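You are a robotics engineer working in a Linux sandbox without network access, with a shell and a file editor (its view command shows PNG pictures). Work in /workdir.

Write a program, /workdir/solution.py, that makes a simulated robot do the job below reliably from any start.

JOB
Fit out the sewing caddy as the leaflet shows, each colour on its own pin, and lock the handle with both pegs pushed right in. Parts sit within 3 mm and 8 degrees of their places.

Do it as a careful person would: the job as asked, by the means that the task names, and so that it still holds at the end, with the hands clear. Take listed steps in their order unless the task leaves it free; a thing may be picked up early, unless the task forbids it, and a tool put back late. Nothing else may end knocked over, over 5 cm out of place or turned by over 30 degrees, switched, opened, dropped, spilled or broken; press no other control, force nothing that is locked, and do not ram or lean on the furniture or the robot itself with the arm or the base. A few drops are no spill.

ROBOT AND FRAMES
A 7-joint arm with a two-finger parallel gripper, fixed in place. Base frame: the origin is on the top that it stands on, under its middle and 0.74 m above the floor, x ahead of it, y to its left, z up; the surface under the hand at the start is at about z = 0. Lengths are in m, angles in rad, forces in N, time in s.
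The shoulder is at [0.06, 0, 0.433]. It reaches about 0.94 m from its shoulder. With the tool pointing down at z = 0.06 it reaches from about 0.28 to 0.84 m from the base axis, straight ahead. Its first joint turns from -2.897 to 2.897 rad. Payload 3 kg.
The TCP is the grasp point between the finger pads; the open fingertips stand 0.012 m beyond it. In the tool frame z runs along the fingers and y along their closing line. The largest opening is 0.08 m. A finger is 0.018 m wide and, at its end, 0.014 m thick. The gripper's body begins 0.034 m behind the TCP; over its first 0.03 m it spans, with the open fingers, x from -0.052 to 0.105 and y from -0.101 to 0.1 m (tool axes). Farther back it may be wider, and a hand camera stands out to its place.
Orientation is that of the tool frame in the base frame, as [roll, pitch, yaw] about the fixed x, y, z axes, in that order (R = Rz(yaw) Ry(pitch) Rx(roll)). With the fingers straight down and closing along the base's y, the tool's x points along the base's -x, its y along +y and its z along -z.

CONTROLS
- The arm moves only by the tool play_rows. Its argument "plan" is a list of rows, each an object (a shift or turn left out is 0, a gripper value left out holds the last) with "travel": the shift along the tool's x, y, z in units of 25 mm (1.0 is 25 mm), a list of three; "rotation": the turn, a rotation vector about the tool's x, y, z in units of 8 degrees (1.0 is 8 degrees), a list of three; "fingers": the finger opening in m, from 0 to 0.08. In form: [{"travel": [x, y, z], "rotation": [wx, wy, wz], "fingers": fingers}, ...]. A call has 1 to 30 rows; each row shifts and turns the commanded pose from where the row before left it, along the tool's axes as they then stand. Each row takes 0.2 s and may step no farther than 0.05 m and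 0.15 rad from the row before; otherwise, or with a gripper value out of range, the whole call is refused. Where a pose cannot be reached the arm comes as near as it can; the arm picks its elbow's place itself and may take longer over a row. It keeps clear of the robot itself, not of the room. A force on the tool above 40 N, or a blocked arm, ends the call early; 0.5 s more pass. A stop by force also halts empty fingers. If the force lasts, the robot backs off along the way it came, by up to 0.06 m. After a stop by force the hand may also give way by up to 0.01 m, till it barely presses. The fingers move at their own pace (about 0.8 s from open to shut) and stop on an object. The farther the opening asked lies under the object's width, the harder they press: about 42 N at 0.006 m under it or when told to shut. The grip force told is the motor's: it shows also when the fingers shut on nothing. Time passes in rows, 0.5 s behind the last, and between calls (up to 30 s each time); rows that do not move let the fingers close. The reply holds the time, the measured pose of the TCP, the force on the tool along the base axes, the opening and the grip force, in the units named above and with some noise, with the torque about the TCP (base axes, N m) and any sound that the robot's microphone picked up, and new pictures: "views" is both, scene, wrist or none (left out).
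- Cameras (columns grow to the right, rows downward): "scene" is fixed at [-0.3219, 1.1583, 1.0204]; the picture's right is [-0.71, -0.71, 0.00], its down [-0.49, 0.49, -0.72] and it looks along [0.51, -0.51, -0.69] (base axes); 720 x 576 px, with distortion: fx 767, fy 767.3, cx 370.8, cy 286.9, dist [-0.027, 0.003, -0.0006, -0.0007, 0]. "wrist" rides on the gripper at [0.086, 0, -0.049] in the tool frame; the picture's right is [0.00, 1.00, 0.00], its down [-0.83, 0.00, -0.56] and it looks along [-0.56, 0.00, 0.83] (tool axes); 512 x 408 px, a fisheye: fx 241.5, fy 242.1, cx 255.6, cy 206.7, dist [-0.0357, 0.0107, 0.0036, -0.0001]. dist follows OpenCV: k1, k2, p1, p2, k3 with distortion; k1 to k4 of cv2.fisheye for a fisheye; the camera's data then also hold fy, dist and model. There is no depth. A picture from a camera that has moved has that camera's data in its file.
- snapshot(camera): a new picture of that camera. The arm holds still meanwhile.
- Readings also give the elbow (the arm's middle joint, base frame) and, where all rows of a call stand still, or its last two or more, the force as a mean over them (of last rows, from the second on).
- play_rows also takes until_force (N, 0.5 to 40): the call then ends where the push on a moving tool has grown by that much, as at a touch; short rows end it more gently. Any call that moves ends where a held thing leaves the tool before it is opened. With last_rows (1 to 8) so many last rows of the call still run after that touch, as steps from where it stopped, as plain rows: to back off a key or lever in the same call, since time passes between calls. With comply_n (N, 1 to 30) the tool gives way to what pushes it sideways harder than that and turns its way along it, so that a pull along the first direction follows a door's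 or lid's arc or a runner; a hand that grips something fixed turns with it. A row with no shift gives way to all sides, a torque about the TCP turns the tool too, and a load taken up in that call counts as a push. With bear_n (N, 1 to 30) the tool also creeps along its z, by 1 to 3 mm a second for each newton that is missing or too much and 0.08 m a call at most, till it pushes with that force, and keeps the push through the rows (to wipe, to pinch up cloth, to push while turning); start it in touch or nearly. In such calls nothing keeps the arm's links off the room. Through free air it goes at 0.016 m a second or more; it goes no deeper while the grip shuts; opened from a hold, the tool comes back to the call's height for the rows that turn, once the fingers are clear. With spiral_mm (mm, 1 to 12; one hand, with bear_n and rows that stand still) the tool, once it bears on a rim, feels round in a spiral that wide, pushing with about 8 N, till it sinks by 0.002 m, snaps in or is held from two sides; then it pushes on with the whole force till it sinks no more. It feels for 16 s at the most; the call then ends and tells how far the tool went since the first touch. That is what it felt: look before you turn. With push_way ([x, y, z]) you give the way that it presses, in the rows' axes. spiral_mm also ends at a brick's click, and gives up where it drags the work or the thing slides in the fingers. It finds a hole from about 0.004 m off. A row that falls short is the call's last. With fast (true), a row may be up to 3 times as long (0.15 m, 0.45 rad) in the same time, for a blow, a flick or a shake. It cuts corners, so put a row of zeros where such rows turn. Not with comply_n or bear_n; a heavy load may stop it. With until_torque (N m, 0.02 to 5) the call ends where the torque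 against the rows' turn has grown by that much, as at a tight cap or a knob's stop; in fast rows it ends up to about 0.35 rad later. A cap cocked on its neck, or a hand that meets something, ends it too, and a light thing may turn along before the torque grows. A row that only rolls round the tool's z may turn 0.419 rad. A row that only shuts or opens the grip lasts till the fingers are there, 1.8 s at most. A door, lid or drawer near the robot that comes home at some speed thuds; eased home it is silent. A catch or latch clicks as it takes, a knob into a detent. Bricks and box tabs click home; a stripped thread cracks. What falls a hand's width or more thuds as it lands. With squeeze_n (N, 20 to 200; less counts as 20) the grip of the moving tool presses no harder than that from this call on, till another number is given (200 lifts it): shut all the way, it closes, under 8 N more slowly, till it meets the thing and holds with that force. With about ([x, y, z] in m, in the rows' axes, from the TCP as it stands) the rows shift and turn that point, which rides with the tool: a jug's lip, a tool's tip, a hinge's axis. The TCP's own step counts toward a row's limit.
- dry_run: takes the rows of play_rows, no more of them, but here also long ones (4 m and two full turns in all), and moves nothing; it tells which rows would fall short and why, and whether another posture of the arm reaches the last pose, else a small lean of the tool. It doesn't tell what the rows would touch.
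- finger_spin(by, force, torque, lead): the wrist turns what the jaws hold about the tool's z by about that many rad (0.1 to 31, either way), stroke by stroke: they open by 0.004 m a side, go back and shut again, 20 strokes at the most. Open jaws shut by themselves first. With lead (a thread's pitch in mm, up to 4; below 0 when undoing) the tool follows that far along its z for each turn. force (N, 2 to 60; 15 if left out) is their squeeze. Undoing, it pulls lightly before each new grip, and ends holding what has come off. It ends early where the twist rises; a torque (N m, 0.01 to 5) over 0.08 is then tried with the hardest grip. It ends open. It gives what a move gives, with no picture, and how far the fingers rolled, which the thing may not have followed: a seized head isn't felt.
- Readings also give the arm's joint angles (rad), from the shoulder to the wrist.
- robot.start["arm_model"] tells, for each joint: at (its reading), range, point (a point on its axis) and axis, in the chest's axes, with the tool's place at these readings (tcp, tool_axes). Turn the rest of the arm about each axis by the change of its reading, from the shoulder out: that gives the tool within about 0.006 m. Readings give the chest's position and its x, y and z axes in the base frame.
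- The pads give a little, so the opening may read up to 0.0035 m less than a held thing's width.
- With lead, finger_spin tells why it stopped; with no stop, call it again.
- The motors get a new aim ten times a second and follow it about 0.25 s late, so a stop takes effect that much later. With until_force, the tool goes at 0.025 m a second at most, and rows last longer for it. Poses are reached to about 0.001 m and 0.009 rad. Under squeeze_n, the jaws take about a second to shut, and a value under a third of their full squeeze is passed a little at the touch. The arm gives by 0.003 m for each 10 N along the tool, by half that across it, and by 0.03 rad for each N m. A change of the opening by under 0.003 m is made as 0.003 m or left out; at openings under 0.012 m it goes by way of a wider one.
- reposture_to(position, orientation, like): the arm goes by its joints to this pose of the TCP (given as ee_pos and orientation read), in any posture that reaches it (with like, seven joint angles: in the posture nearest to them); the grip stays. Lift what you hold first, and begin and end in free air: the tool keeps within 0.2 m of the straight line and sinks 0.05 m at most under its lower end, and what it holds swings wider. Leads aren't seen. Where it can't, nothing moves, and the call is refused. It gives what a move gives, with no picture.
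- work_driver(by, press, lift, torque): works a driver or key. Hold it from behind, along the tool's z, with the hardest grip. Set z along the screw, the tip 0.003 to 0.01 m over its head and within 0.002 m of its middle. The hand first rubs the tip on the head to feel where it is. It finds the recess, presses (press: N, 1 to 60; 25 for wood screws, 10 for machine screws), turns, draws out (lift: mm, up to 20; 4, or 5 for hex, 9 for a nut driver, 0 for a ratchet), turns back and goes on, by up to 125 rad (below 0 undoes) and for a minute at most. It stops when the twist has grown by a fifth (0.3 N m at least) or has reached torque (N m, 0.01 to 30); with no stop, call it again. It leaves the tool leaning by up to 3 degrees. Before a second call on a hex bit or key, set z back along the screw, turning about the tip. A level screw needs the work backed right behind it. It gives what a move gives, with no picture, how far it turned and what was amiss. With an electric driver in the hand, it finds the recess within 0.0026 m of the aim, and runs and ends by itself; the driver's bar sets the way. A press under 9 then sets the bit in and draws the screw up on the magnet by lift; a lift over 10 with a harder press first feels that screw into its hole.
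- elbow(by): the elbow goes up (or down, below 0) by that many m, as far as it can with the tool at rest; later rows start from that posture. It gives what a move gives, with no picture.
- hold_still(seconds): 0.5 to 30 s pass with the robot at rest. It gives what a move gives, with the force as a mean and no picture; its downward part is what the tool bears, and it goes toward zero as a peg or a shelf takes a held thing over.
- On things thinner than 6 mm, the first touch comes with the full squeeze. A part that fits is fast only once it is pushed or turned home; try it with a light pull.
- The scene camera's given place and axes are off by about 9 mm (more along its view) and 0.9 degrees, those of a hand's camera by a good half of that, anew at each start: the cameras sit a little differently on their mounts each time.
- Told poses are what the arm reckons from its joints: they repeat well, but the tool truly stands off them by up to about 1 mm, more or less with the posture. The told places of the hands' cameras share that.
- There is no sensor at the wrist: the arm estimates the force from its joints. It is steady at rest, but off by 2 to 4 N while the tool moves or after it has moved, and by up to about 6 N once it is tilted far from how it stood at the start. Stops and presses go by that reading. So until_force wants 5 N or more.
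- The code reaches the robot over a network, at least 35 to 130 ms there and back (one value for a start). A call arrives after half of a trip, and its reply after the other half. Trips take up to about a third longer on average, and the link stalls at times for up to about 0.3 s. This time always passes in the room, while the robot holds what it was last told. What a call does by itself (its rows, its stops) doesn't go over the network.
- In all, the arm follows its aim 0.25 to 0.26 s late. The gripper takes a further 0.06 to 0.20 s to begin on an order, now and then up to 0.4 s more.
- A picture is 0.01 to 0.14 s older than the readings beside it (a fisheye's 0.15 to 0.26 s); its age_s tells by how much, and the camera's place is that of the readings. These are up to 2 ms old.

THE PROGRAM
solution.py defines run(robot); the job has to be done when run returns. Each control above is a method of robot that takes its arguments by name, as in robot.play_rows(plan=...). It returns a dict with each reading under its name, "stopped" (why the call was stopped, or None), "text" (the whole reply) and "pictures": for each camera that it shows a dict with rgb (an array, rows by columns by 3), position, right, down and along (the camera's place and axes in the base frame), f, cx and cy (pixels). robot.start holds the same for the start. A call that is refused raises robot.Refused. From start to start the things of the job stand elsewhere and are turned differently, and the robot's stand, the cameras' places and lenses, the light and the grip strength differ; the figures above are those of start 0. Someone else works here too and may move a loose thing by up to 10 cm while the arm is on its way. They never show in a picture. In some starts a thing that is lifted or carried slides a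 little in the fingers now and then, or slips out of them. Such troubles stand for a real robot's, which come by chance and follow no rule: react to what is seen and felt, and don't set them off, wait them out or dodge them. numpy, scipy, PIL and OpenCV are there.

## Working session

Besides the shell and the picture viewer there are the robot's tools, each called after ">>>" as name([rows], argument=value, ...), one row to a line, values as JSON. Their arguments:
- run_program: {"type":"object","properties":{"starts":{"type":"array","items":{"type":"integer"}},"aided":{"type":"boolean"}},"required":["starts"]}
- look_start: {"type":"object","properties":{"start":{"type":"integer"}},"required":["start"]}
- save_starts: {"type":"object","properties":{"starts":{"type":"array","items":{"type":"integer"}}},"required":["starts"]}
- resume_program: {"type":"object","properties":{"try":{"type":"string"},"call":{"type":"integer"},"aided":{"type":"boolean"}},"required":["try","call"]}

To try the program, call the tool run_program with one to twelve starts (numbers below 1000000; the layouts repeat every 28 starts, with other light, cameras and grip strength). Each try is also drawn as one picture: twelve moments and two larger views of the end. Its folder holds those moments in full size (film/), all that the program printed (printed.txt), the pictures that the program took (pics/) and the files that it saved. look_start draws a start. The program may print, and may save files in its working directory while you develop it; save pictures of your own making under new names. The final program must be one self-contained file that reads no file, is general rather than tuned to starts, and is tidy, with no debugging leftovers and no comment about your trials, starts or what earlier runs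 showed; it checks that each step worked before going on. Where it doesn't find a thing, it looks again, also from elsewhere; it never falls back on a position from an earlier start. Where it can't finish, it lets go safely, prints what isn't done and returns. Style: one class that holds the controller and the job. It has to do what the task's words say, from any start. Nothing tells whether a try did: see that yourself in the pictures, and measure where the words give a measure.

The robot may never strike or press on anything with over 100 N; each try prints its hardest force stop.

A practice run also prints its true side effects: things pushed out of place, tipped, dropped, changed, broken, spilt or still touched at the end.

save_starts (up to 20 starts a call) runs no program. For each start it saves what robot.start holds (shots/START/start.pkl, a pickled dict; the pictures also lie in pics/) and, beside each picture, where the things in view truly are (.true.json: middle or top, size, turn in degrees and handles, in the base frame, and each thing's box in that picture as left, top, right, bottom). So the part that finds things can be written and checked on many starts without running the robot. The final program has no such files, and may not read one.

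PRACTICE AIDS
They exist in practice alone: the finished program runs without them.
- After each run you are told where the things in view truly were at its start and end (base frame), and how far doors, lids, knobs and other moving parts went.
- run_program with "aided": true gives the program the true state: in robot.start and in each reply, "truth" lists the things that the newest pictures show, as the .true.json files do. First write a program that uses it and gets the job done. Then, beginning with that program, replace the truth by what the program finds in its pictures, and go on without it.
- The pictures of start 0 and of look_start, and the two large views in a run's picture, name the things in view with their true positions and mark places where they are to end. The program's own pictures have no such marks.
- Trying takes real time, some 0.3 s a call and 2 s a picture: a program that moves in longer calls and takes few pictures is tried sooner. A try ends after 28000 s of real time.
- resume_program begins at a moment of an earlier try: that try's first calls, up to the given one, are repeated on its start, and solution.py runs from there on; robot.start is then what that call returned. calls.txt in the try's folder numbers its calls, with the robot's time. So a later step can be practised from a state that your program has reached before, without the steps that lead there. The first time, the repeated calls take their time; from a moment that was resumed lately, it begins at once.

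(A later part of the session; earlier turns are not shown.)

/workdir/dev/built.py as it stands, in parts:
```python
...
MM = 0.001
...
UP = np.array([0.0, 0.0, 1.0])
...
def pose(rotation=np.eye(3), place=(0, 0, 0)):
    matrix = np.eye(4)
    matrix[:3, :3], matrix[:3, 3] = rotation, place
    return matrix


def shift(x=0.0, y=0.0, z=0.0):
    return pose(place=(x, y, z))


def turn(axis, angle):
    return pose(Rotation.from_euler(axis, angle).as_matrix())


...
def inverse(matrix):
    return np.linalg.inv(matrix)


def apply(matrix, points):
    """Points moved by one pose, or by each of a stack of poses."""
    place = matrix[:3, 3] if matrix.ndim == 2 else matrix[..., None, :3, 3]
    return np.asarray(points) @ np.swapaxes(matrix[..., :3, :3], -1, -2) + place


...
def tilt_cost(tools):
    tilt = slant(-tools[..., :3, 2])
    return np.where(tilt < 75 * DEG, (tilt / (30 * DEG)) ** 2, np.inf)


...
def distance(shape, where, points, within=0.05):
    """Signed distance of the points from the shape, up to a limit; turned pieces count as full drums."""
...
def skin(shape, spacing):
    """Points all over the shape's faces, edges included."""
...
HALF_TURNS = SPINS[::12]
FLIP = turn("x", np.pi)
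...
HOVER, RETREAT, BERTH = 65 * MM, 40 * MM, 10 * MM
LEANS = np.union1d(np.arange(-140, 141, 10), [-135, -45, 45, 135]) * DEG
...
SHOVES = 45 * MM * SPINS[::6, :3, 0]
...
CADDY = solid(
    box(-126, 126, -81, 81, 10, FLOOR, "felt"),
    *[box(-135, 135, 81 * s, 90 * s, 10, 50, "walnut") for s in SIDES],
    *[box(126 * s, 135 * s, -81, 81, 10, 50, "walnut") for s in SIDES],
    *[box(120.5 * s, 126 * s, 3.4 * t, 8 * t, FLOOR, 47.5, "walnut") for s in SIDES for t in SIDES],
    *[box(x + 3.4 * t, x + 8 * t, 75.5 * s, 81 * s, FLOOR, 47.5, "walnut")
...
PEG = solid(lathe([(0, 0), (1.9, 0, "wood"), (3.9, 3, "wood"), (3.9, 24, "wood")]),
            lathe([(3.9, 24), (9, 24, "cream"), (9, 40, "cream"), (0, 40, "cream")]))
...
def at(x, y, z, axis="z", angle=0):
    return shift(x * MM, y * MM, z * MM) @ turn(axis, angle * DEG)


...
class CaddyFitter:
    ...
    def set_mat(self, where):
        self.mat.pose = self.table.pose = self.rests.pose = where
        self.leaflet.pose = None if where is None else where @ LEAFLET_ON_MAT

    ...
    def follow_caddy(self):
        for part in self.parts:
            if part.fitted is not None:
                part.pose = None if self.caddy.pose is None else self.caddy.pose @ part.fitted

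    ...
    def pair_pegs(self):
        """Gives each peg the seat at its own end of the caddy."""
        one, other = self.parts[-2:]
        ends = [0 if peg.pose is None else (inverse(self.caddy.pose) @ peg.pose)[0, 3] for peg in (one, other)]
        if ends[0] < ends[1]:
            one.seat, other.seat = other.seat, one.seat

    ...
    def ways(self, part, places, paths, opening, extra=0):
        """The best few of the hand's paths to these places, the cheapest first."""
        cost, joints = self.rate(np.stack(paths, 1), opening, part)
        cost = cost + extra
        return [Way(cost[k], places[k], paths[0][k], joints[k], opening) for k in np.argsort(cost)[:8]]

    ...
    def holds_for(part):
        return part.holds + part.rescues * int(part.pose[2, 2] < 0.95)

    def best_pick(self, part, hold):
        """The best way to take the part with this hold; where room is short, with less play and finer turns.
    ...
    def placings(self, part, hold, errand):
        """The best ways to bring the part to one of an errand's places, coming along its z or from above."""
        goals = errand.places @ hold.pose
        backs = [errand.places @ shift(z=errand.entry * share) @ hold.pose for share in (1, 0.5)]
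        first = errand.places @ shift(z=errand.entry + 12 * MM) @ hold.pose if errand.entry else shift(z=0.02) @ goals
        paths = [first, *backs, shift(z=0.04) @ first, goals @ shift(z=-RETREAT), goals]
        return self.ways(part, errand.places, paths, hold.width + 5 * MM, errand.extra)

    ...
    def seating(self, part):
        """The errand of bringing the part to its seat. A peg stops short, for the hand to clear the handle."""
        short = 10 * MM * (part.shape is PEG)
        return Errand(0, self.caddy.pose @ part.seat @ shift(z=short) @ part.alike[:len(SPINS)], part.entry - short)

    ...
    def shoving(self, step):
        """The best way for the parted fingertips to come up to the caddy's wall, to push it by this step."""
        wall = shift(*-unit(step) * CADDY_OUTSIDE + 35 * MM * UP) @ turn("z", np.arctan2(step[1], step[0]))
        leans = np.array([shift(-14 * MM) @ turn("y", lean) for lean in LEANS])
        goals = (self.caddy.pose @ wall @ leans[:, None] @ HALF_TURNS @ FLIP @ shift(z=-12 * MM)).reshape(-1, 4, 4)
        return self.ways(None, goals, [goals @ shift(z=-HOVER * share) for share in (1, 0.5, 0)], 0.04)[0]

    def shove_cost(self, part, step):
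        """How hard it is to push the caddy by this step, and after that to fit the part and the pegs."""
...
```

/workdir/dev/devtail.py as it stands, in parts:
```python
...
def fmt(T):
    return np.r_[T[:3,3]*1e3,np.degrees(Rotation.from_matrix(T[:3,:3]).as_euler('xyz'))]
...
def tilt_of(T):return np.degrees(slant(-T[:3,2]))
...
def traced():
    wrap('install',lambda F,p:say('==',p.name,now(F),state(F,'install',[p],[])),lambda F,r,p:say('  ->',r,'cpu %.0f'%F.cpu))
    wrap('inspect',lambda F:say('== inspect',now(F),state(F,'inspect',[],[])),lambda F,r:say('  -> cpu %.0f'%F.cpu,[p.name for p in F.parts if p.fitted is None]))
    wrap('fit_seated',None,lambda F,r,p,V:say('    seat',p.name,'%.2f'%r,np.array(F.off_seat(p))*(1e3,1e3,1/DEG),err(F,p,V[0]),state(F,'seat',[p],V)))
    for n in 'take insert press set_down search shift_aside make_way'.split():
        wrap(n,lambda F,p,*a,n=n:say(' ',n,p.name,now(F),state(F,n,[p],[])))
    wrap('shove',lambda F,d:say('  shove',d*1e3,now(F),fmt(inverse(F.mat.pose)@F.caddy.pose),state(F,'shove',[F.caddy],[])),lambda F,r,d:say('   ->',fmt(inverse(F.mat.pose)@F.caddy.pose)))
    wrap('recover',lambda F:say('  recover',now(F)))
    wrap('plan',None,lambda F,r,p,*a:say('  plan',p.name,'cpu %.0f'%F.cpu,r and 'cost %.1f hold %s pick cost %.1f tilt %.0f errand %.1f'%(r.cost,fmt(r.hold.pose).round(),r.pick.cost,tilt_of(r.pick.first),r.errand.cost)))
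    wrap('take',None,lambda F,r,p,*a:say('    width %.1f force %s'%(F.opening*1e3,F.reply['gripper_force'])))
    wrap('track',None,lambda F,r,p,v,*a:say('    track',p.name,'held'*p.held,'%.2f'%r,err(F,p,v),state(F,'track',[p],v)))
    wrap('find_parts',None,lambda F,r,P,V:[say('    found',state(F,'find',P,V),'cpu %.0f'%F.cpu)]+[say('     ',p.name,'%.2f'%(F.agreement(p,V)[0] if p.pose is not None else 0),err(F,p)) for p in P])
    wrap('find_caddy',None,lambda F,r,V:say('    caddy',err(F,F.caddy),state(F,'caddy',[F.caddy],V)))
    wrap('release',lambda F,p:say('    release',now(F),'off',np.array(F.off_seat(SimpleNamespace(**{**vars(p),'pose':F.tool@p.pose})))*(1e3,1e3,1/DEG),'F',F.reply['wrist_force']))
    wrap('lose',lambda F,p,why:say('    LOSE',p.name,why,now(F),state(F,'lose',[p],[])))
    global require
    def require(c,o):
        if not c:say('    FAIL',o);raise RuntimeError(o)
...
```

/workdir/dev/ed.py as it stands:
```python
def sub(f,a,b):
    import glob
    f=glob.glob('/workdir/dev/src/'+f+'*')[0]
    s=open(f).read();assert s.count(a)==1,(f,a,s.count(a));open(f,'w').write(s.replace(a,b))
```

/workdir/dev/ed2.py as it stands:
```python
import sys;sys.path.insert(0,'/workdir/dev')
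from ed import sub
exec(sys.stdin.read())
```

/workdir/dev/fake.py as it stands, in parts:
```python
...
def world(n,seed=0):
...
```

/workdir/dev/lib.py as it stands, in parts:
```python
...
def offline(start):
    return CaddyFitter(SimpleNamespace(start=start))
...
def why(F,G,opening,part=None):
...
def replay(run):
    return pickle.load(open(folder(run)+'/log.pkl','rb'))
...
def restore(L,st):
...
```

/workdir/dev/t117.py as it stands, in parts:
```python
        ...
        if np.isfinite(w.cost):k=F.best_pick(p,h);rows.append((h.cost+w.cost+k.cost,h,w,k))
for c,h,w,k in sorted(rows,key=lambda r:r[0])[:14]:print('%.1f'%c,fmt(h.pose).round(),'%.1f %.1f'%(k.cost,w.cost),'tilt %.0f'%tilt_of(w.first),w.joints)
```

View /workdir/runs/047_start376/film.png

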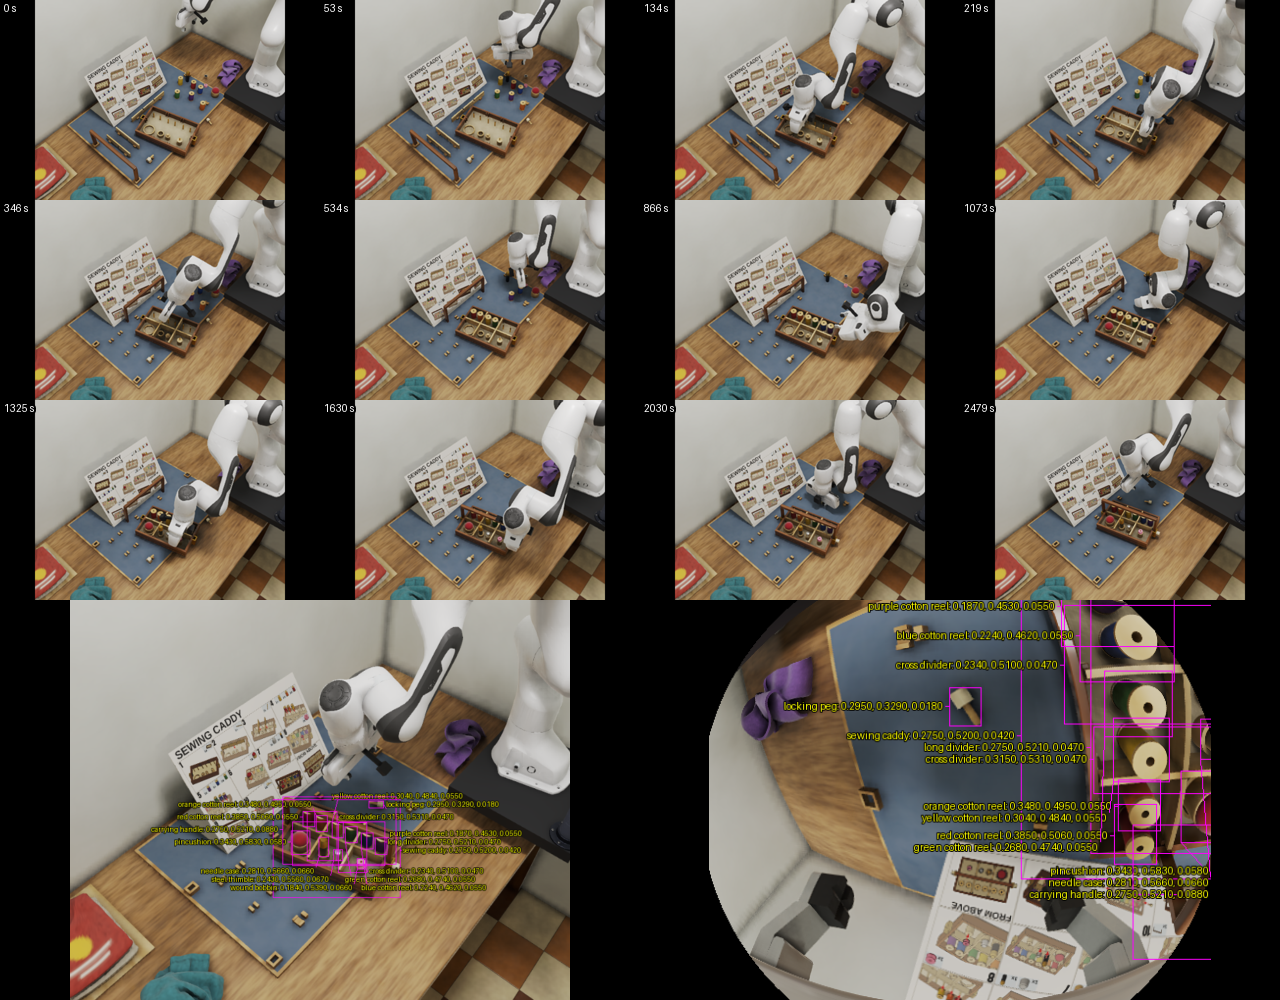

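```bash
cd /workdir/dev; cat lib.py | head -80; cat > t122.py <<'E'
from lib import *
L,S=replay('047_376')
for k in (237,268):
    F=restore(L,S[k]);F=F[0] if isinstance(F,tuple) else F
    p=F.things[S[k]['items'][0]];print(k,fmt(inverse(F.mat.pose)@F.caddy.pose),fmt(p.seat),fmt(inverse(F.mat.pose)@F.caddy.pose@p.seat))
    for h in F.holds_for(p):
        w=F.placings(p,h,F.seating(p))[0]
        if np.isfinite(w.cost):print('  hold',h.cost,fmt(h.pose),h.width*1e3,h.rough,'cost %.1f tilt %.0f'%(w.cost,tilt_of(w.first)))
    print([(s*1e3,round(F.shove_cost(p,s),1),round(F.shoving(s).cost,1)) for s in SHOVES])
E
OMP_NUM_THREADS=1 python t122.py
```

```text
import sys,glob,pickle,time,os,json;sys.path.insert(0,'/workdir/dev')
_src=''.join(open(f).read() for f in sorted(glob.glob('/workdir/dev/src/*.py')))
open('/workdir/dev/built.py','w').write(_src)
exec(compile(_src,'/workdir/dev/built.py','exec'))
exec(compile(open('/workdir/dev/devtail.py').read(),'/workdir/dev/devtail.py','exec'))
np.set_printoptions(precision=2,suppress=True,linewidth=200)
def offline(start):
    return CaddyFitter(SimpleNamespace(start=start))
def draw(F,v,items,zoom=2,size=None,at=None):
    im=cv2.resize((255*(v.lens['rgb']/255.)**0.7).astype(np.uint8)[:,:,::-1],None,fx=zoom,fy=zoom,interpolation=cv2.INTER_CUBIC);U=[np.zeros((0,2))]
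    for it in items:
        if it.pose is None:continue
        P,T=F.edges(it,v,8/zoom);uv=project(v.lens,F.camera(v),P);U.append(uv)
        for u in uv:cv2.circle(im,tuple(np.round(((u+0.5)*zoom-0.5)*4).astype(int)),4,(0,255,0),-1,cv2.LINE_AA,2)
    if size:
        c=(project(v.lens,F.camera(v),at) if at is not None else np.vstack(U).mean(0) if len(np.vstack(U)) else np.zeros(2))*zoom
        return cv2.getRectSubPix(im,size if isinstance(size,tuple) else (size,size),(float(c[0]),float(c[1])))
    return im
def label(im,t): return cv2.putText(im.copy(),str(t),(4,16),0,0.5,(0,255,255),1,cv2.LINE_AA)
def show(ims,nc=1):
    h=max(i.shape[0] for i in ims);w=max(i.shape[1] for i in ims)
    ims=[cv2.copyMakeBorder(i,0,h-i.shape[0],0,w-i.shape[1],0) for i in ims]
    while len(ims)%nc: ims.append(ims[0]*0)
    cv2.imwrite('/workdir/pics/a.png',np.vstack([np.hstack(ims[i:i+nc]) for i in range(0,len(ims),nc)]))
SURVEYS={int(f.split('start')[1].split('/')[0]):f for f in sorted(glob.glob('/workdir/runs/00[89]_start*/log.pkl')) if 'start8' not in f}
def load(s):
    L=pickle.load(open(SURVEYS[s],'rb'));F=offline(L[0]);V=[]
    for r in L[1:]:
        F.note(r);V.append(F.view_of(r['pictures']['wrist']));V[-1].opening=r['width']
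    return F,V,L
def shot(s):
    st=pickle.load(open(f'/workdir/shots/{s}/start.pkl','rb'));F=offline(st)
    T=json.load(open(glob.glob(f'/workdir/shots/{s}/pics/*scene*.true.json')[0]));T=T['things'] if isinstance(T,dict) else T
    return F,T,st
def why(F,G,opening,part=None):
    out=[]
    for nm,pts in (('palm',F.palm_points),('tips',skin(fingers(opening),4.5*MM))):
        P=apply(G,pts)
        for o in F.obstacles():
            if o is part and nm=='tips':continue
            d=distance(o.shape,o.pose,P,.02)
            if d.min()<(.008 if nm=='palm' else .002):out.append('%s/%s %.0f@%s'%(nm,o.name,d.min()*1e3,(pts[d.argmin()]*1e3).round().astype(int)))
    j,m=F.postures(G[None]);return 'm%.2f q4 %.2f '%(m[0],j[0,3])+'; '.join(out)
def folder(run):
    a,_,b=run.partition('_');return glob.glob(f'/workdir/runs/{a}_start{b}' if b else f'/workdir/runs/{a}_*')[0]
def replay(run):
    return pickle.load(open(folder(run)+'/log.pkl','rb'))
def reply(L,n):
    r=dict(L[n][2]);r['pictures']={k:{**p,'rgb':cv2.imdecode(p['rgb'],1)} for k,p in r['pictures'].items()};return r
def view_at(F,L,n,on_hand=True):
    k=max(k for k in range(n+1) if 'ee_pos' in L[k][2]);held=[(p,p.held) for p in F.parts]
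    for p,_ in held:p.held=False
    F.note(L[k][2])
    for p,h in held:p.held=h
    return F.view_of(reply(L,n)['pictures']['wrist' if on_hand else 'scene'],on_hand)
def restore(L,st):
    F=offline(reply(L,0));F.mount=st['mount'];F.tints=dict(st['tints']);V=[]
    for n,on_hand,nudge in st['views']:
        V.append(view_at(F,L,n,on_hand));V[-1].nudge=nudge.copy()
    F.note(L[max(k for k in range(st['call']+1) if 'ee_pos' in L[k][2])][2])
    for t,d in zip(F.things,st['things']):vars(t).update(d)
    LOG[:]=L[:st['call']+1]
    return F,V,[F.things[k] for k in st['items']]
237 [ -54.   -167.16    9.04   -0.18    0.06  -75.98] [-127.    0.   36.    0.  -90.    0.] [-84.65 -43.95  45.16 -72.77 -89.81  -3.21]
  hold 5.9 [  7.73   0.64  33.97 128.54  66.73 -49.07] 23.0 True cost 1.7 tilt 17
  hold 7 [ 11.5   0.   33.  180.   90.    0. ] 18.000000000000004 True cost 4.9 tilt 30
[(array([45.,  0.,  0.]), np.float64(inf), np.float64(inf)), (array([ 0., 45.,  0.]), np.float64(12.0), np.float64(0.5)), (array([-45.,   0.,   0.]), inf, np.float64(4.1)), (array([ -0., -45.,   0.]), inf, np.float64(0.1))]
268 [ -54.   -167.16    9.04   -0.18    0.06  -75.98] [-127.    0.   36.    0.  -90.    0.] [-84.65 -43.95  45.16 -72.77 -89.81  -3.21]
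  hold 5.9 [  7.73   0.64  33.97 128.54  66.73 -49.07] 23.0 True cost 1.7 tilt 17
  hold 7 [ 11.5   0.   33.  180.   90.    0. ] 18.000000000000004 True cost 4.9 tilt 30
[(array([45.,  0.,  0.]), np.float64(inf), np.float64(inf)), (array([ 0., 45.,  0.]), np.float64(12.4), np.float64(0.5)), (array([-45.,   0.,   0.]), inf, np.float64(4.1)), (array([ -0., -45.,   0.]), inf, np.float64(0.1))]
```

```bash
cd /workdir/dev; grep "^12 \|^7 \|^20 " /tmp/fakeA.txt | cut -c1-700; python ed2.py <<'E'
sub('50_','''            if hold.cost < place:
''','''            if hold.cost < place and not hold.rough:
''')
E
cat >> t122.py <<'E'
    where=F.caddy.pose
    for d in [(0,0),(0,45),(0,-45),(-45,0),(45,0),(20,0),(0,80),(0,-80)]:
        F.caddy.pose=where@shift(d[0]*MM,d[1]*MM);F.follow_caddy()
        fp=apply(F.caddy.pose,skin(CADDY,8*MM))*(1,1,0)+14*MM*UP
        print(d,'rests %.0f leaflet %.0f'%tuple(distance(o.shape,o.pose,fp).min()*1e3 for o in (F.rests,F.leaflet)),'place %.1f'%min(h.cost+F.placings(p,h,F.seating(p))[0].cost for h in p.holds))
    F.caddy.pose=where;F.follow_caddy()
    e=F.seating(p)
    for h in p.holds:
        if abs(h.pose[0,2])>.97:
            g=e.places@h.pose;k=np.argsort(tilt_cost(g))[0];print(fmt(h.pose),'tilt %.0f'%tilt_of(g[k]),why(F,g[k],.023,p),'|',why(F,e.places[k]@shift(z=e.entry+.012)@h.pose,.023,p))
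    break
E
OMP_NUM_THREADS=1 python t122.py | cut -c1-250
```

```text
20 fitted 16 calls 550 looks 118 t 995 cpu 276 | handle 0+1.1(t10)+0.1+e7; DOWN [ 0 35] t0; thimble 1+6.5(t40)+0.9+e10; DOWN [-284 -147] t22; peg 7+3.3(t2)+0.1+e7; DOWN [270 -48] t90 |  | The caddy is fitted out and its handle locked.
7 fitted 16 calls 581 looks 123 t 1056 cpu 498 | tour 9; DOWN [-20  35] t0; thimble 1+5.9(t26)+3.4+e8; DOWN [-280 -163] t12; [45.  0.] inf/inf; [ 0. 45.] 2.4/26.0; [-45.   0.] 4.4/17.7; [ -0. -45.] 0.1/inf; peg 3+6.9(t45)+0.5+e7; DOWN [230 -48] t90 |  | The caddy is fitted out and its handle locked.
12 fitted 16 calls 732 looks 156 t 1306 cpu 1483 | handle 1+2.6(t41)+1.9+e7; DOWN [ 0 35] t0; thimble 1+4.6(t50)+8.4+e14; DOWN [ 194 -115] t106; thimble 1+4.9(t45)+0.6+e18; DOWN [ 184 -107] t22; peg 2+7.6(t13)+0.4+e7; DOWN [180 -85] t90; peg 2+0.7(t4)+0.0+e7; DOWN [143 -95] t90; peg 0+0.4(t0)+0.4+e15; DOWN [143 -95] t90; peg 0+0.4(t0)+0.4+e23; DOWN [143 -95] t90; peg 0+0.4(t0)+0.4+e31; DOWN [143 -95] t90; [45.  0.] inf/inf; [ 0. 45.] 0.5/6.7; [-45.   0.] 4.1/inf; [ -0. -45.] 0.1/inf |  | The caddy is fitted out and its handle locked.
237 [ -54.   -167.16    9.04   -0.18    0.06  -75.98] [-127.    0.   36.    0.  -90.    0.] [-84.65 -43.95  45.16 -72.77 -89.81  -3.21]
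  hold 5.9 [  7.73   0.64  33.97 128.54  66.73 -49.07] 23.0 True cost 1.7 tilt 17
  hold 7 [ 11.5   0.   33.  180.   90.    0. ] 18.000000000000004 True cost 4.9 tilt 30
[(array([45.,  0.,  0.]), np.float64(inf), np.float64(inf)), (array([ 0., 45.,  0.]), np.float64(inf), np.float64(0.5)), (array([-45.,   0.,   0.]), inf, np.float64(4.1)), (array([ -0., -45.,   0.]), inf, np.float64(0.1))]
(0, 0) rests 26 leaflet 50 place inf
(0, 45) rests 33 leaflet 50 place inf
(0, -45) rests -3 leaflet 50 place 4.2
(-45, 0) rests -3 leaflet 33 place inf
(45, 0) rests 43 leaflet 50 place 1.1
(20, 0) rests 40 leaflet 50 place 5.1
(0, 80) rests 8 leaflet 50 place inf
(0, -80) rests -4 leaflet 50 place 3.2
[ -4.92   0.    37.13  -0.   -80.   180.  ] tilt 10 m0.71 q4 1.57 palm/handle -5@[-20   0 -80] | m0.66 q4 1.47 palm/leaflet -1@[108  13 -48]; palm/handle -5@[-52   0 -43]
[ -5.   0.  38. 180. -90.   0.] tilt 0 m0.68 q4 1.46 palm/leaflet 1@[108  13 -48]; palm/handle -2@[-31   0 -43] | m0.62 q4 1.35 palm/leaflet -17@[108  13 -48]; palm/handle 3@[-52   0 -43]
[ -4.92   0.    38.87 180.   -80.     0.  ] tilt 10 m0.62 q4 1.31 palm/leaflet -12@[108  13 -48]; palm/handle -3@[-41   0 -43] | m0.55 q4 1.17 palm/leaflet -34@[108  13 -48]
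[  4.92   0.    38.87 180.    80.     0.  ] tilt 10 m0.62 q4 1.31 palm/handle -6@[ 90   0 -80] | m0.55 q4 1.17 palm/handle -6@[ 90   0 -80]
[  5.   0.  38. 180.  90.   0.] tilt 0 m0.68 q4 1.46 palm/handle -4@[ 40   0 -96] | m0.62 q4 1.35 palm/handle -5@[ 60   0 -72]
[  4.92   0.    37.13  -0.    80.   180.  ] tilt 10 m0.71 q4 1.57 palm/pincushion 7@[ 87  13 -48]; palm/handle -5@[ 20   0 -96] | m0.66 q4 1.47 palm/pincushion 7@[108  13 -48]; palm/handle -2@[ 50   0 -72]
[ -7.39   0.    36.7   -0.   -80.   180.  ] tilt 10 m0.71 q4 1.57 palm/handle -4@[-20   0 -80] | m0.67 q4 1.48 palm/leaflet -0@[108  13 -48]; palm/handle -5@[-52   0 -43]
[ -7.5   0.   38.  180.  -90.    0. ] tilt 0 m0.68 q4 1.47 palm/leaflet 3@[108  13 -48]; palm/handle -2@[-31   0 -43] | m0.63 q4 1.35 palm/leaflet -16@[108  13 -48]; palm/handle 3@[-52   0 -43]
[ -7.39   0.    39.3  180.   -80.     0.  ] tilt 10 m0.62 q4 1.31 palm/leaflet -11@[108  13 -48]; palm/handle -4@[-52   0 -80] | m0.55 q4 1.17 palm/leaflet -33@[108  13 -48]
[  7.39   0.    39.3  180.    80.     0.  ] tilt 10 m0.62 q4 1.31 palm/handle -4@[ 76  -4 -80] | m0.55 q4 1.17 palm/handle -4@[ 76  -4 -80]
[  7.5   0.   38.  180.   90.    0. ] tilt 0 m0.68 q4 1.47 palm/handle -4@[ 90   0 -88] | m0.63 q4 1.35 palm/handle -5@[ 60   0 -72]
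[  7.39   0.    36.7   -0.    80.   180.  ] tilt 10 m0.71 q4 1.58 palm/pincushion 7@[ 87  13 -48]; palm/handle -7@[ 20   0 -96] | m0.67 q4 1.48 palm/pincushion 7@[108  13 -48]; palm/handle -2@[ 50   0 -72]
[ -4.92   0.    40.13  -0.   -80.   180.  ] tilt 10 m0.70 q4 1.56 palm/handle -4@[-31   0 -43] | m0.66 q4 1.46 palm/leaflet -1@[108  13 -48]; palm/handle -5@[-52   0 -62]
[ -5.   0.  41. 180. -90.   0.] tilt 0 m0.67 q4 1.45 palm/leaflet -1@[108  13 -48]; palm/handle -1@[-41   0 -80] | m0.62 q4 1.34 palm/leaflet -20@[108  13 -48]; palm/handle 6@[-52   0 -43]
[ -4.92   0.    41.87 180.   -80.     0.  ] tilt 10 m0.61 q4 1.29 palm/leaflet -14@[108  13 -48]; palm/handle -4@[-52   0 -71] | m0.54 q4 1.15 palm/leaflet -36@[108  13 -48]
[  4.92   0.    41.87 180.    80.     0.  ] tilt 10 m0.61 q4 1.29 palm/handle -6@[ 90   0 -80] | m0.54 q4 1.15 palm/handle -6@[ 90   0 -80]
[  5.   0.  41. 180.  90.   0.] tilt 0 m0.67 q4 1.45 palm/handle -4@[ 40   0 -96] | m0.62 q4 1.34 palm/handle -4@[ 70   0 -96]
[  4.92   0.    40.13  -0.    80.   180.  ] tilt 10 m0.70 q4 1.56 palm/pincushion 7@[ 87  13 -48]; palm/handle -5@[ 20   0 -96] | m0.66 q4 1.46 palm/pincushion 7@[108  13 -59]; palm/handle -5@[ 50   0 -72]
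[ -7.39   0.    39.7   -0.   -80.   180.  ] tilt 10 m0.71 q4 1.56 palm/handle -3@[-31   0 -43] | m0.66 q4 1.47 palm/leaflet -1@[108   4 -48]; palm/handle -5@[-52   0 -62]
[ -7.5   0.   41.  180.  -90.    0. ] tilt 0 m0.68 q4 1.45 palm/leaflet 0@[108  13 -48]; palm/handle -1@[-41   0 -80] | m0.62 q4 1.34 palm/leaflet -18@[108  13 -48]; palm/handle 6@[-52   0 -43]
[ -7.39   0.    42.3  180.   -80.     0.  ] tilt 10 m0.61 q4 1.29 palm/leaflet -13@[108  13 -48]; palm/handle -5@[-52   0 -71] | m0.54 q4 1.15 palm/leaflet -35@[108  13 -48]
[  7.39   0.    42.3  180.    80.     0.  ] tilt 10 m0.61 q4 1.29 palm/handle -4@[ 76  -4 -80] | m0.54 q4 1.15 palm/handle -4@[ 76  -4 -59]
[  7.5   0.   41.  180.   90.    0. ] tilt 0 m0.68 q4 1.45 palm/handle -4@[ 90   0 -88] | m0.62 q4 1.34 palm/handle -4@[ 90   0 -88]
[  7.39   0.    39.7   -0.    80.   180.  ] tilt 10 m0.71 q4 1.56 palm/pincushion 7@[ 87  13 -48]; palm/handle -6@[ 30   0 -96] | m0.66 q4 1.47 palm/pincushion 7@[108  13 -48]; palm/handle -5@[ 50   0 -72]
[ -9.36   0.    38.35  -0.   -80.   180.  ] tilt 10 m0.72 q4 1.57 palm/handle -4@[-20   0 -80] | m0.67 q4 1.48 palm/leaflet -1@[108  13 -48]; palm/handle -5@[-52   0 -52]
[ -9.5   0.   40.  180.  -90.    0. ] tilt 0 m0.68 q4 1.46 palm/leaflet 2@[108  13 -48]; palm/handle 0@[-41   8 -80] | m0.63 q4 1.35 palm/leaflet -17@[108  13 -48]; palm/handle 5@[-52   0 -43]
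[ -9.36   0.    41.65 180.   -80.     0.  ] tilt 10 m0.62 q4 1.30 palm/leaflet -12@[108  13 -48]; palm/handle -4@[-52   0 -80] | m0.55 q4 1.16 palm/leaflet -34@[108  13 -48]
[  9.36   0.    41.65 180.    80.     0.  ] tilt 10 m0.62 q4 1.30 palm/handle -5@[ 90   0 -72] | m0.55 q4 1.16 palm/handle -5@[ 90   0 -72]
[  9.5   0.   40.  180.   90.    0. ] tilt 0 m0.68 q4 1.46 palm/handle -6@[ 90   0 -88] | m0.63 q4 1.35 palm/handle -6@[ 90   0 -88]
[  9.36   0.    38.35  -0.    80.   180.  ] tilt 10 m0.72 q4 1.57 palm/pincushion 7@[ 87  13 -48]; palm/handle -7@[ 30   0 -96] | m0.67 q4 1.48 palm/pincushion 7@[108  13 -48]; palm/handle -4@[ 50   0 -96]
```

```bash
cd /workdir/dev; python ed2.py <<'E'
sub('50_','''        leans = np.array([shift(-14 * MM) @ turn("y", lean) for lean in LEANS])
        goals = (self.caddy.pose @ wall @ leans[:, None] @ HALF_TURNS @ FLIP @ shift(z=-12 * MM)).reshape(-1, 4, 4)
        return self.ways(None, goals, [goals @ shift(z=-HOVER * share) for share in (1, 0.5, 0)], 0.04)[0]
''','''        tips = np.array([at(-14, aside, 0) @ turn("y", lean) for aside in (0, 52, -52) for lean in LEANS])
        goals = (self.caddy.pose @ wall @ tips[:, None] @ HALF_TURNS @ FLIP @ shift(z=-12 * MM)).reshape(-1, 4, 4)
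        paths = [goals @ shift(z=-HOVER * share) for share in (1, 0.5, 0)]
        return self.ways(None, goals, paths, 0.04, 2 * (tips[:, 1, 3] != 0).repeat(2))[0]
''')
E
cat > t122.py <<'E'
from lib import *
L,S=replay('047_376')
for k in (215,237):
    F,_,(p,)=restore(L,S[k])
    for s in SHOVES:
        w=F.shoving(s);print(s*1e3,'%.1f %.1f'%(F.shove_cost(p,s),w.cost),fmt(inverse(F.caddy.pose)@w.where),why(F,w.where,.04))
E
OMP_NUM_THREADS=1 python t122.py | cut -c1-250; awk '/== handle/{f=1} f' /workdir/runs/047_start371/trace.txt | cut -c1-170 | grep -v "seat .*reel\|seat .*divider\|track" | sed -n 8,70p
```

```text
[45.  0.  0.] 20.5 6.1 [-155.     52.     45.39  180.    -30.      0.  ] m0.60 q4 1.25 palm/leaflet 2@[ -71  -48 -112]
[ 0. 45.  0.] 64.5 0.5 [   0.   -108.1    46.28  180.    -20.     90.  ] m0.56 q4 1.16 
[-45.   0.   0.] inf 4.0 [156.71 -52.    44.19 180.   -40.   180.  ] m0.90 q4 1.96 
[ -0. -45.   0.] inf 0.1 [  0. 104.  47. 180.   0.  90.] m0.76 q4 2.28 
[45.  0.  0.] inf inf [-156.71   -0.     25.81    0.    -40.    180.  ] m-1.00 q4 0.47 palm/mat -2@[ 10 -42 -45]; palm/table -25@[-20 -17 -62]; palm/rests -2@[ 10 -10 -34]; palm/leaflet -32@[ 90 -10 -88]; tips/mat -1@[ -2 -46 -34]
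[ 0. 45.  0.] inf 0.5 [   0.   -108.1    46.28  180.    -20.     90.  ] m0.56 q4 1.17 
[-45.   0.   0.] inf 4.0 [156.71 -52.    44.19 180.   -40.   180.  ] m0.90 q4 1.96 
[ -0. -45.   0.] inf 0.1 [ -0. 104.  47. 180.   0.  90.] m0.75 q4 2.28 
    seat handle 0.53 [ 0.5 -0.4  0.8] err[ 0.3 -0.4 -0.8] tilt 1/0 dyaw 0.1 s203
  -> True cpu 10
== peg #532 t1299 s204
  search peg #532 t1299 s205
    found s206 cpu 2
      peg 0.48 err[  49.8 -416.2    7.6] tilt 92/2
  plan peg cpu 4 None
  make_way peg #544 t1329 s207
  plan peg cpu 4 None
  shove [-45.   0.   0.] #544 t1329 [  -0.3 -139.5    9.5    0.1   -0.     0.1] s208
    caddy err[ 0.4 -0.3 -0.5] tilt 0/0 dyaw -0.2 s209
   -> [ -34.9 -139.6    8.7    0.2   -0.1   -0.2]
  -> False cpu 110
== peg #566 t1415 s210
  search peg #566 t1415 s211
    found s212 cpu 1
      peg 0.50 err[  50.  -416.1    8.2] tilt 92/2
  plan peg cpu 3 None
  make_way peg #578 t1444 s213
  plan peg cpu 3 None
    FAIL there is no way to grasp the peg
  recover #578 t1444
== peg #580 t1477 s214
  search peg #580 t1477 s215
    found s216 cpu 2
      peg 0.50 err[  50.  -416.1    8.1] tilt 92/2
  plan peg cpu 4 None
  make_way peg #593 t1505 s217
  plan peg cpu 4 None
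    FAIL there is no way to grasp the peg
  recover #593 t1505
== peg #595 t1539 s218
  search peg #595 t1539 s219
    found s220 cpu 2
      peg 0.49 err[  50.  -416.1    8.3] tilt 92/2
  plan peg cpu 4 None
  plan peg cpu 8 cost 34.2 hold [ 5.  8. 20. 90. 12.  0.] pick cost 18.4 tilt 30 errand 7.0
  take peg #608 t1566 s221
    width 38.7 force 39.1
  set_down peg #617 t1615 s223
    release #623 t1631 off [100.3 187.6  90.4] F [-0.6, 2.7, 2.1]
  -> False cpu 44
== peg #625 t1635 s225
  search peg #625 t1635 s226
    found s227 cpu 2
      peg 0.52 err[ 251.1 -510.1    8.6] tilt 93/2
  plan peg cpu 5 cost 4.2 hold [  9.   0.  42. 180.  80.   0.] pick cost 1.5 tilt 13 errand 0.0
  take peg #639 t1665 s228
    width 15.8 force 39.6
  insert peg #647 t1689 s230
    release #656 t1711 off [0.7 9.2 0.2] F [-2.3, -3.4, 1.6]
    seat peg 0.52 [0.7 9.3 1.9] err[ 159.2 -350.2   36.2] tilt 88/2 s236
  -> False cpu 19
== peg #663 t1727 s237
  press peg #663 t1727 s238
    seat peg 0.55 [ 0.3 -1.   1.3] err[ 158.4 -338.    35.8] tilt 91/2 s240
  -> True cpu 7
== peg #677 t1762 s241
  search peg #677 t1762 s242
    found s243 cpu 2
      peg 0.56 err[ 1.  -0.1 -0.4] tilt 92/2
  plan peg cpu 3 cost 3.3 hold [  7.   0.  39. 180.  80.   0.] pick cost 1.8 tilt 12 errand 0.0
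  take peg #691 t1790 s244
```

```bash
cd /workdir/dev; cat fake.py; tail -3 /tmp/fakeA.txt | cut -c1-200; ps aux | grep fake.py | grep -v grep | wc -l
```

```text
"""kinematic stand-in with oracle vision, to test planning: python fake.py "starts" [seed] [-v]"""
from lib import *
class Refused(Exception):pass
def world(n,seed=0):
    F,T,st=shot(n);M=mat_from_truth(T);rng=np.random.default_rng(seed*1000+n);W={}
    c=[t for t in T if t['name']=='sewing caddy'][0];C=caddy_truth(T)
    for t in T:
        if t['name']=='sewing caddy':continue
        ks=[k for k,p in enumerate(F.parts) if p.name==NAMES[t['name']] and k not in W];k=ks[0]
        if t['name']=='cross divider':k=1 if apply(inverse(M),t['centre'])[0]>-.245 else 2
        p=F.parts[k];y=t['yaw']*DEG
        if t['name']=='locking peg':R=along((np.cos(y),np.sin(y),0.155 if t['centre'][2]<.024 else -0.0),(0,0,0))
        elif t['tilt']>3:R=turn('z',y+np.pi/2*(1 if seed%2 else -1) if t['tilt']>60 and seed<2 else rng.uniform(0,6.3))@turn('y',t['tilt']*DEG)
        else:R=turn('z',y)
        W[k]=shift(*t['centre'])@R@shift(*-p.shape.middle)
        if t['name']=='locking peg':W[k]=shift(z=0.001)@W[k]
    T2=shot(int(rng.integers(28)))[1];M2=mat_from_truth(T2);t=[t for t in T2 if 'peg' in t['name']][0]
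    c=apply(inverse(M2),t['centre'])*(-1,1,1);y=np.pi-(t['yaw']*DEG-np.arctan2(M2[1,0],M2[0,0]))
    if c[2]<.024:c[1]-=0.02*(c[1]<-.23)
    W[15]=M@shift(*c)@along((np.cos(y),np.sin(y),0.155*(c[2]<.024)),(0,0,.001))@shift(*-PEG.middle)
    if os.path.exists(f'/workdir/dev/worlds/{n}.pkl'):
        _,P=pickle.load(open(f'/workdir/dev/worlds/{n}.pkl','rb'))
        for k,p in enumerate(F.parts):
            if P[k] is not None and p.mark and (k>13 or abs(W[k][2,2])<.99 and gap(shift(*apply(M@P[k],p.shape.middle)),shift(*apply(W[k],p.shape.middle)))[0]<.015):W[k]=M@P[k]
    return st,M,C,W
class Fake:
    Refused=Refused
    def __init__(s,st):
        s.start=st;s.K=offline(st);s.T=s.K.tool;s.j=s.K.joints;s.w=st['width'];s.t=0;s.n=0;s.looks=0;s.hits={}
    def reply(s):
        j,m=s.K.postures(s.T[None],s.j[None]);s.j=j[0];s.n+=1
        r={'orientation':list(Rotation.from_matrix(s.T[:3,:3]).as_euler('xyz')),'ee_pos':list(s.T[:3,3]),'joint angles':list(s.j),'width':s.w,'stopped':None,'time':s.t,'wrist_force':[0,0,0],'gripper_force':0,'pictures':{}}
        if m[0]<0:r['out of reach']=1;s.hits['reach '+s.F.doing]=0
        return r
    def clash(s):
        F=s.F
        if F.doing=='shove':return
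        for nm,pts in (('palm',F.palm_points),('tips',skin(fingers(s.w),5*MM)),*[('load',apply(p.pose,p.points)) for p in F.in_hand()]):
            for o in F.obstacles():
                if nm=='tips' and o is F.active:continue
                if nm=='load' and (o in (F.caddy,F.rests,F.mat,F.table) or o.name in('long divider','handle') and 'insert' in F.doing):continue
                d=distance(o.shape,o.pose,apply(s.T,pts),.01).min()
                if d<-.0005:k='%s:%s/%s'%(F.doing,nm,o.name);s.hits[k]=min(s.hits.get(k,0),round(float(d)*1e3,1))
    def play_rows(s,plan,views=None,until_force=None):
        assert 1<=len(plan)<=30
        for k,r in enumerate(plan):
            t=np.array(r.get('travel',[0,0,0]))*.025;w=np.array(r.get('rotation',[0,0,0]))*8*DEG;assert norm(t)<=.05 and norm(w)<=.15
            s.T=s.T@twist(np.r_[t,w]);s.t+=.2
            if 'fingers' in r:s.w=r['fingers'] if r['fingers']>0 else s.F.width*(s.F.doing.endswith('take'));s.t+=.8
            if k%3==0 or k==len(plan)-1:s.clash()
        s.t+=.5;return s.reply()
    def reposture_to(s,position,orientation,like):
        s.T=pose(Rotation.from_euler('xyz',orientation).as_matrix(),position);s.j=np.array(like);s.t+=2.5;return s.reply()
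class Oracle(CaddyFitter):
    doing='survey';active=None;verbose=False
    def look(F):F.lead([F.aim]*2);F.robot.looks+=1;return None
    def survey(F):
        _,M,C,W=F.world;F.set_mat(M)
        for p in F.parts:p.pose=None if p.mark else M@p.rest
        F.notes.append('tour %d'%len(F.tour()));F.caddy.pose=C
        for k,p in enumerate(F.parts):p.pose=p.last=W[k];p.sure=abs(p.pose[2,2])>.99 and p.shape is not THIMBLE and p.shape is not PEG
        F.pair_pegs();return True
    def find_parts(F,parts,views):
        for p in parts:
            if len(views)<3:F.notes.append('%s %d views'%(p.name,len(views)))
            if p.pose is None:p.pose=p.last
    def track(F,*a,**k):return .6
    def check_caddy(F,*a):pass
    def check_seat(F,p):F.look()
    def fit_seated(F,*a):return .6
    def find_caddy(F,*a):return True
    def shove_cost(F,p,step):
        c=CaddyFitter.shove_cost(F,p,step);F.notes.append('%s %.1f/%.1f'%((step[:2]*1e3).round(),F.shoving(step).cost,c));return c
    def shove(F,step):F.step=step;F.doing='shove';CaddyFitter.shove(F,step)
    def press(F,p):
        F.doing=p.name+' press';CaddyFitter.press(F,p);p.pose=F.caddy.pose@p.seat
    def take(F,p,plan):
        F.active=p;F.doing=p.name+' take';F.width=plan.hold.width;rest=plan.cost-plan.hold.cost-plan.pick.cost-plan.errand.cost
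        if F.verbose or plan.cost>7:F.notes.append('%s %.0f+%.1f(t%.0f)+%.1f+e%.0f'%(p.name,plan.hold.cost,plan.pick.cost,tilt_of(plan.pick.first),rest,plan.errand.cost))
        CaddyFitter.take(F,p,plan)
    def insert(F,p):
        F.doing=p.name+' insert';CaddyFitter.insert(F,p)
    def set_down(F,p,*places):
        F.doing=p.name+' down';CaddyFitter.set_down(F,p,*places);a=slant(p.pose[:3,2])
        F.notes.append('DOWN %s t%.0f'%((apply(inverse(F.mat.pose)@p.pose,p.shape.middle)[:2]*1e3).round().astype(int),a/DEG))
        if a>95*DEG:p.pose=p.last=F.rested(p,unit(p.pose[:3,2]*(1,1,0)),apply(p.pose,(0,0,p.mark[1]*MM)))
        if 1*DEG<a<35*DEG:p.pose=p.last=F.rested(p,UP,apply(p.pose,(0,0,p.mark[1]*MM)))
    def recover(F):
        F.fails=getattr(F,'fails',0)+1
        if F.fails==1:pickle.dump((F.mat.pose,F.tool,F.joints,F.opening,[(t.pose,t.held) for t in F.things],getattr(F,'goal',None)),open('/tmp/fail%d.pkl'%F.n,'wb'))
        if F.fails>2:raise KeyboardInterrupt
        CaddyFitter.recover(F)
    def travel(F,*a):F.goal=a;CaddyFitter.travel(F,*a)
def failed(n):
    F=shot(n)[0];M,F.tool,F.joints,F.opening,W,goal=pickle.load(open('/tmp/fail%d.pkl'%n,'rb'));F.set_mat(M)
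    for t,(p,h) in zip(F.things,W):t.pose,t.held=p,h
    return F,goal
def sim(n,seed=0,verbose=False):
    w=world(n,seed);R=Fake(w[0]);F=Oracle(R);R.F=F;F.world=w;F.n=n;F.notes=[];F.verbose=verbose;t0=time.time()
    import io,contextlib;out=io.StringIO()
    with contextlib.redirect_stdout(out):
        try:F.run()
        except KeyboardInterrupt:pass
        except Exception:print(traceback.format_exc()[-600:])
    lines=out.getvalue().strip().split('\n');lines=list(dict.fromkeys(lines))
    print(n,'fitted',sum(p.fitted is not None for p in F.parts),'calls',R.n,'looks',R.looks,'t %.0f'%R.t,'cpu %.0f'%(time.time()-t0),'|','; '.join(n for n in F.notes if n!='tour 10')[:600],'|',R.hits or '','|',' / '.join(lines)[:700],flush=True)
    return F
if __name__=='__main__':
    for n in eval(sys.argv[1]):sim(n,int(sys.argv[2]) if len(sys.argv)>2 else 0,'-v' in sys.argv)
9 fitted 16 calls 492 looks 106 t 891 cpu 205 | handle 1+2.6(t40)+1.8+e7; DOWN [-100   35] t0 |  | The caddy is fitted out and its handle locked.
13 fitted 16 calls 490 looks 106 t 889 cpu 190 | handle 1+2.5(t41)+1.9+e7; DOWN [-60  35] t0 |  | The caddy is fitted out and its handle locked.
22 fitted 16 calls 550 looks 118 t 992 cpu 268 | handle 0+1.1(t10)+0.1+e7; DOWN [ 0 35] t0; peg 4+5.7(t16)+0.2+e7; DOWN [270 -48] t90; peg 3+0.0(t0)+0.6+e7; DOWN [-280 -245] t90 |  | The caddy is fitt
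1
```

```bash
cd /workdir/dev; ls worlds | tr '\n' ' '; cat > t123.py <<'E'
from fake import *
def split(F,part):
    pick=place=np.inf
    for h in F.holds_for(part):
        if h.cost<pick:pick=min(pick,h.cost+F.best_pick(part,h).cost)
        if h.cost<place and not h.rough:place=min(place,h.cost+F.placings(part,h,F.seating(part))[0].cost)
    return pick,place
def staged(n,handle=True):
    st,M,C,W=world(n);F=offline(st);F.set_mat(M);F.caddy.pose=C
    for k,p in enumerate(F.parts):
        p.pose=W[k]
        if k<13+handle:p.fitted=p.seat
    F.follow_caddy();F.pair_pegs()
    if not handle:F.parts[13].pose=M@at(0,35,9) if n%28 in (0,3,4,7,9,11,12,13,16,19,24,18,20,22,23,25) else F.parts[13].pose
    return F
if __name__=='__main__':
  for n in eval(sys.argv[1]):
    F=staged(n);G=staged(n,False)
    print(n,' | '.join('%s pick %.1f (no handle %.1f) place %.1f'%((apply(inverse(F.mat.pose)@p.pose,PEG.middle)*1e3).round().astype(int),split(F,p)[0],split(G,q)[0],split(F,p)[1]) for p,q in zip(F.parts[-2:],G.parts[-2:])),flush=True)
E
OMP_NUM_THREADS=1 timeout 570 python t123.py "range(28)"
```

```text
0.pkl 1.pkl 10.pkl 11.pkl 12.pkl 13.pkl 14.pkl 15.pkl 16.pkl 17.pkl 18.pkl 19.pkl 2.pkl 20.pkl 21.pkl 22.pkl 24.pkl 25.pkl 26.pkl 27.pkl 3.pkl 4.pkl 5.pkl 6.pkl 7.pkl 8.pkl 9.pkl 0 [ 196 -162   19] pick 1.3 (no handle 1.0) place 1.1 | [-222 -185   21] pick 4.5 (no handle 3.4) place 1.4
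1 [-235 -160   18] pick 6.9 (no handle 6.4) place 1.1 | [ 170 -298    9] pick 5.3 (no handle 5.3) place 1.4
2 [ 182 -289   10] pick 5.5 (no handle 5.5) place 1.1 | [-237 -283   11] pick 0.9 (no handle 1.2) place 1.1
3 [ 123 -285   10] pick 3.9 (no handle 3.9) place 1.1 | [-232 -311   10] pick 0.7 (no handle 0.7) place 1.4
4 [ 139 -276   10] pick 7.7 (no handle 7.7) place 1.1 | [-255 -229   19] pick 3.1 (no handle 3.1) place 1.4
5 [ 195 -286    9] pick 6.4 (no handle 6.4) place 1.1 | [-222 -256   16] pick 1.2 (no handle 1.2) place 1.1
6 [-220 -206   26] pick 2.1 (no handle 2.1) place 4.9 | [ 135 -262   13] pick 4.9 (no handle 4.9) place 1.1
7 [ 186 -248   19] pick inf (no handle inf) place 1.1 | [-229 -299    8] pick 1.2 (no handle 1.2) place 1.1
8 [ 226 -257   18] pick 3.7 (no handle 3.7) place 1.1 | [-237 -255   18] pick 0.7 (no handle 0.7) place 1.1
9 [ 220 -204   27] pick 3.8 (no handle 3.6) place 1.1 | [-222 -205   27] pick 2.1 (no handle 2.1) place 1.6
```

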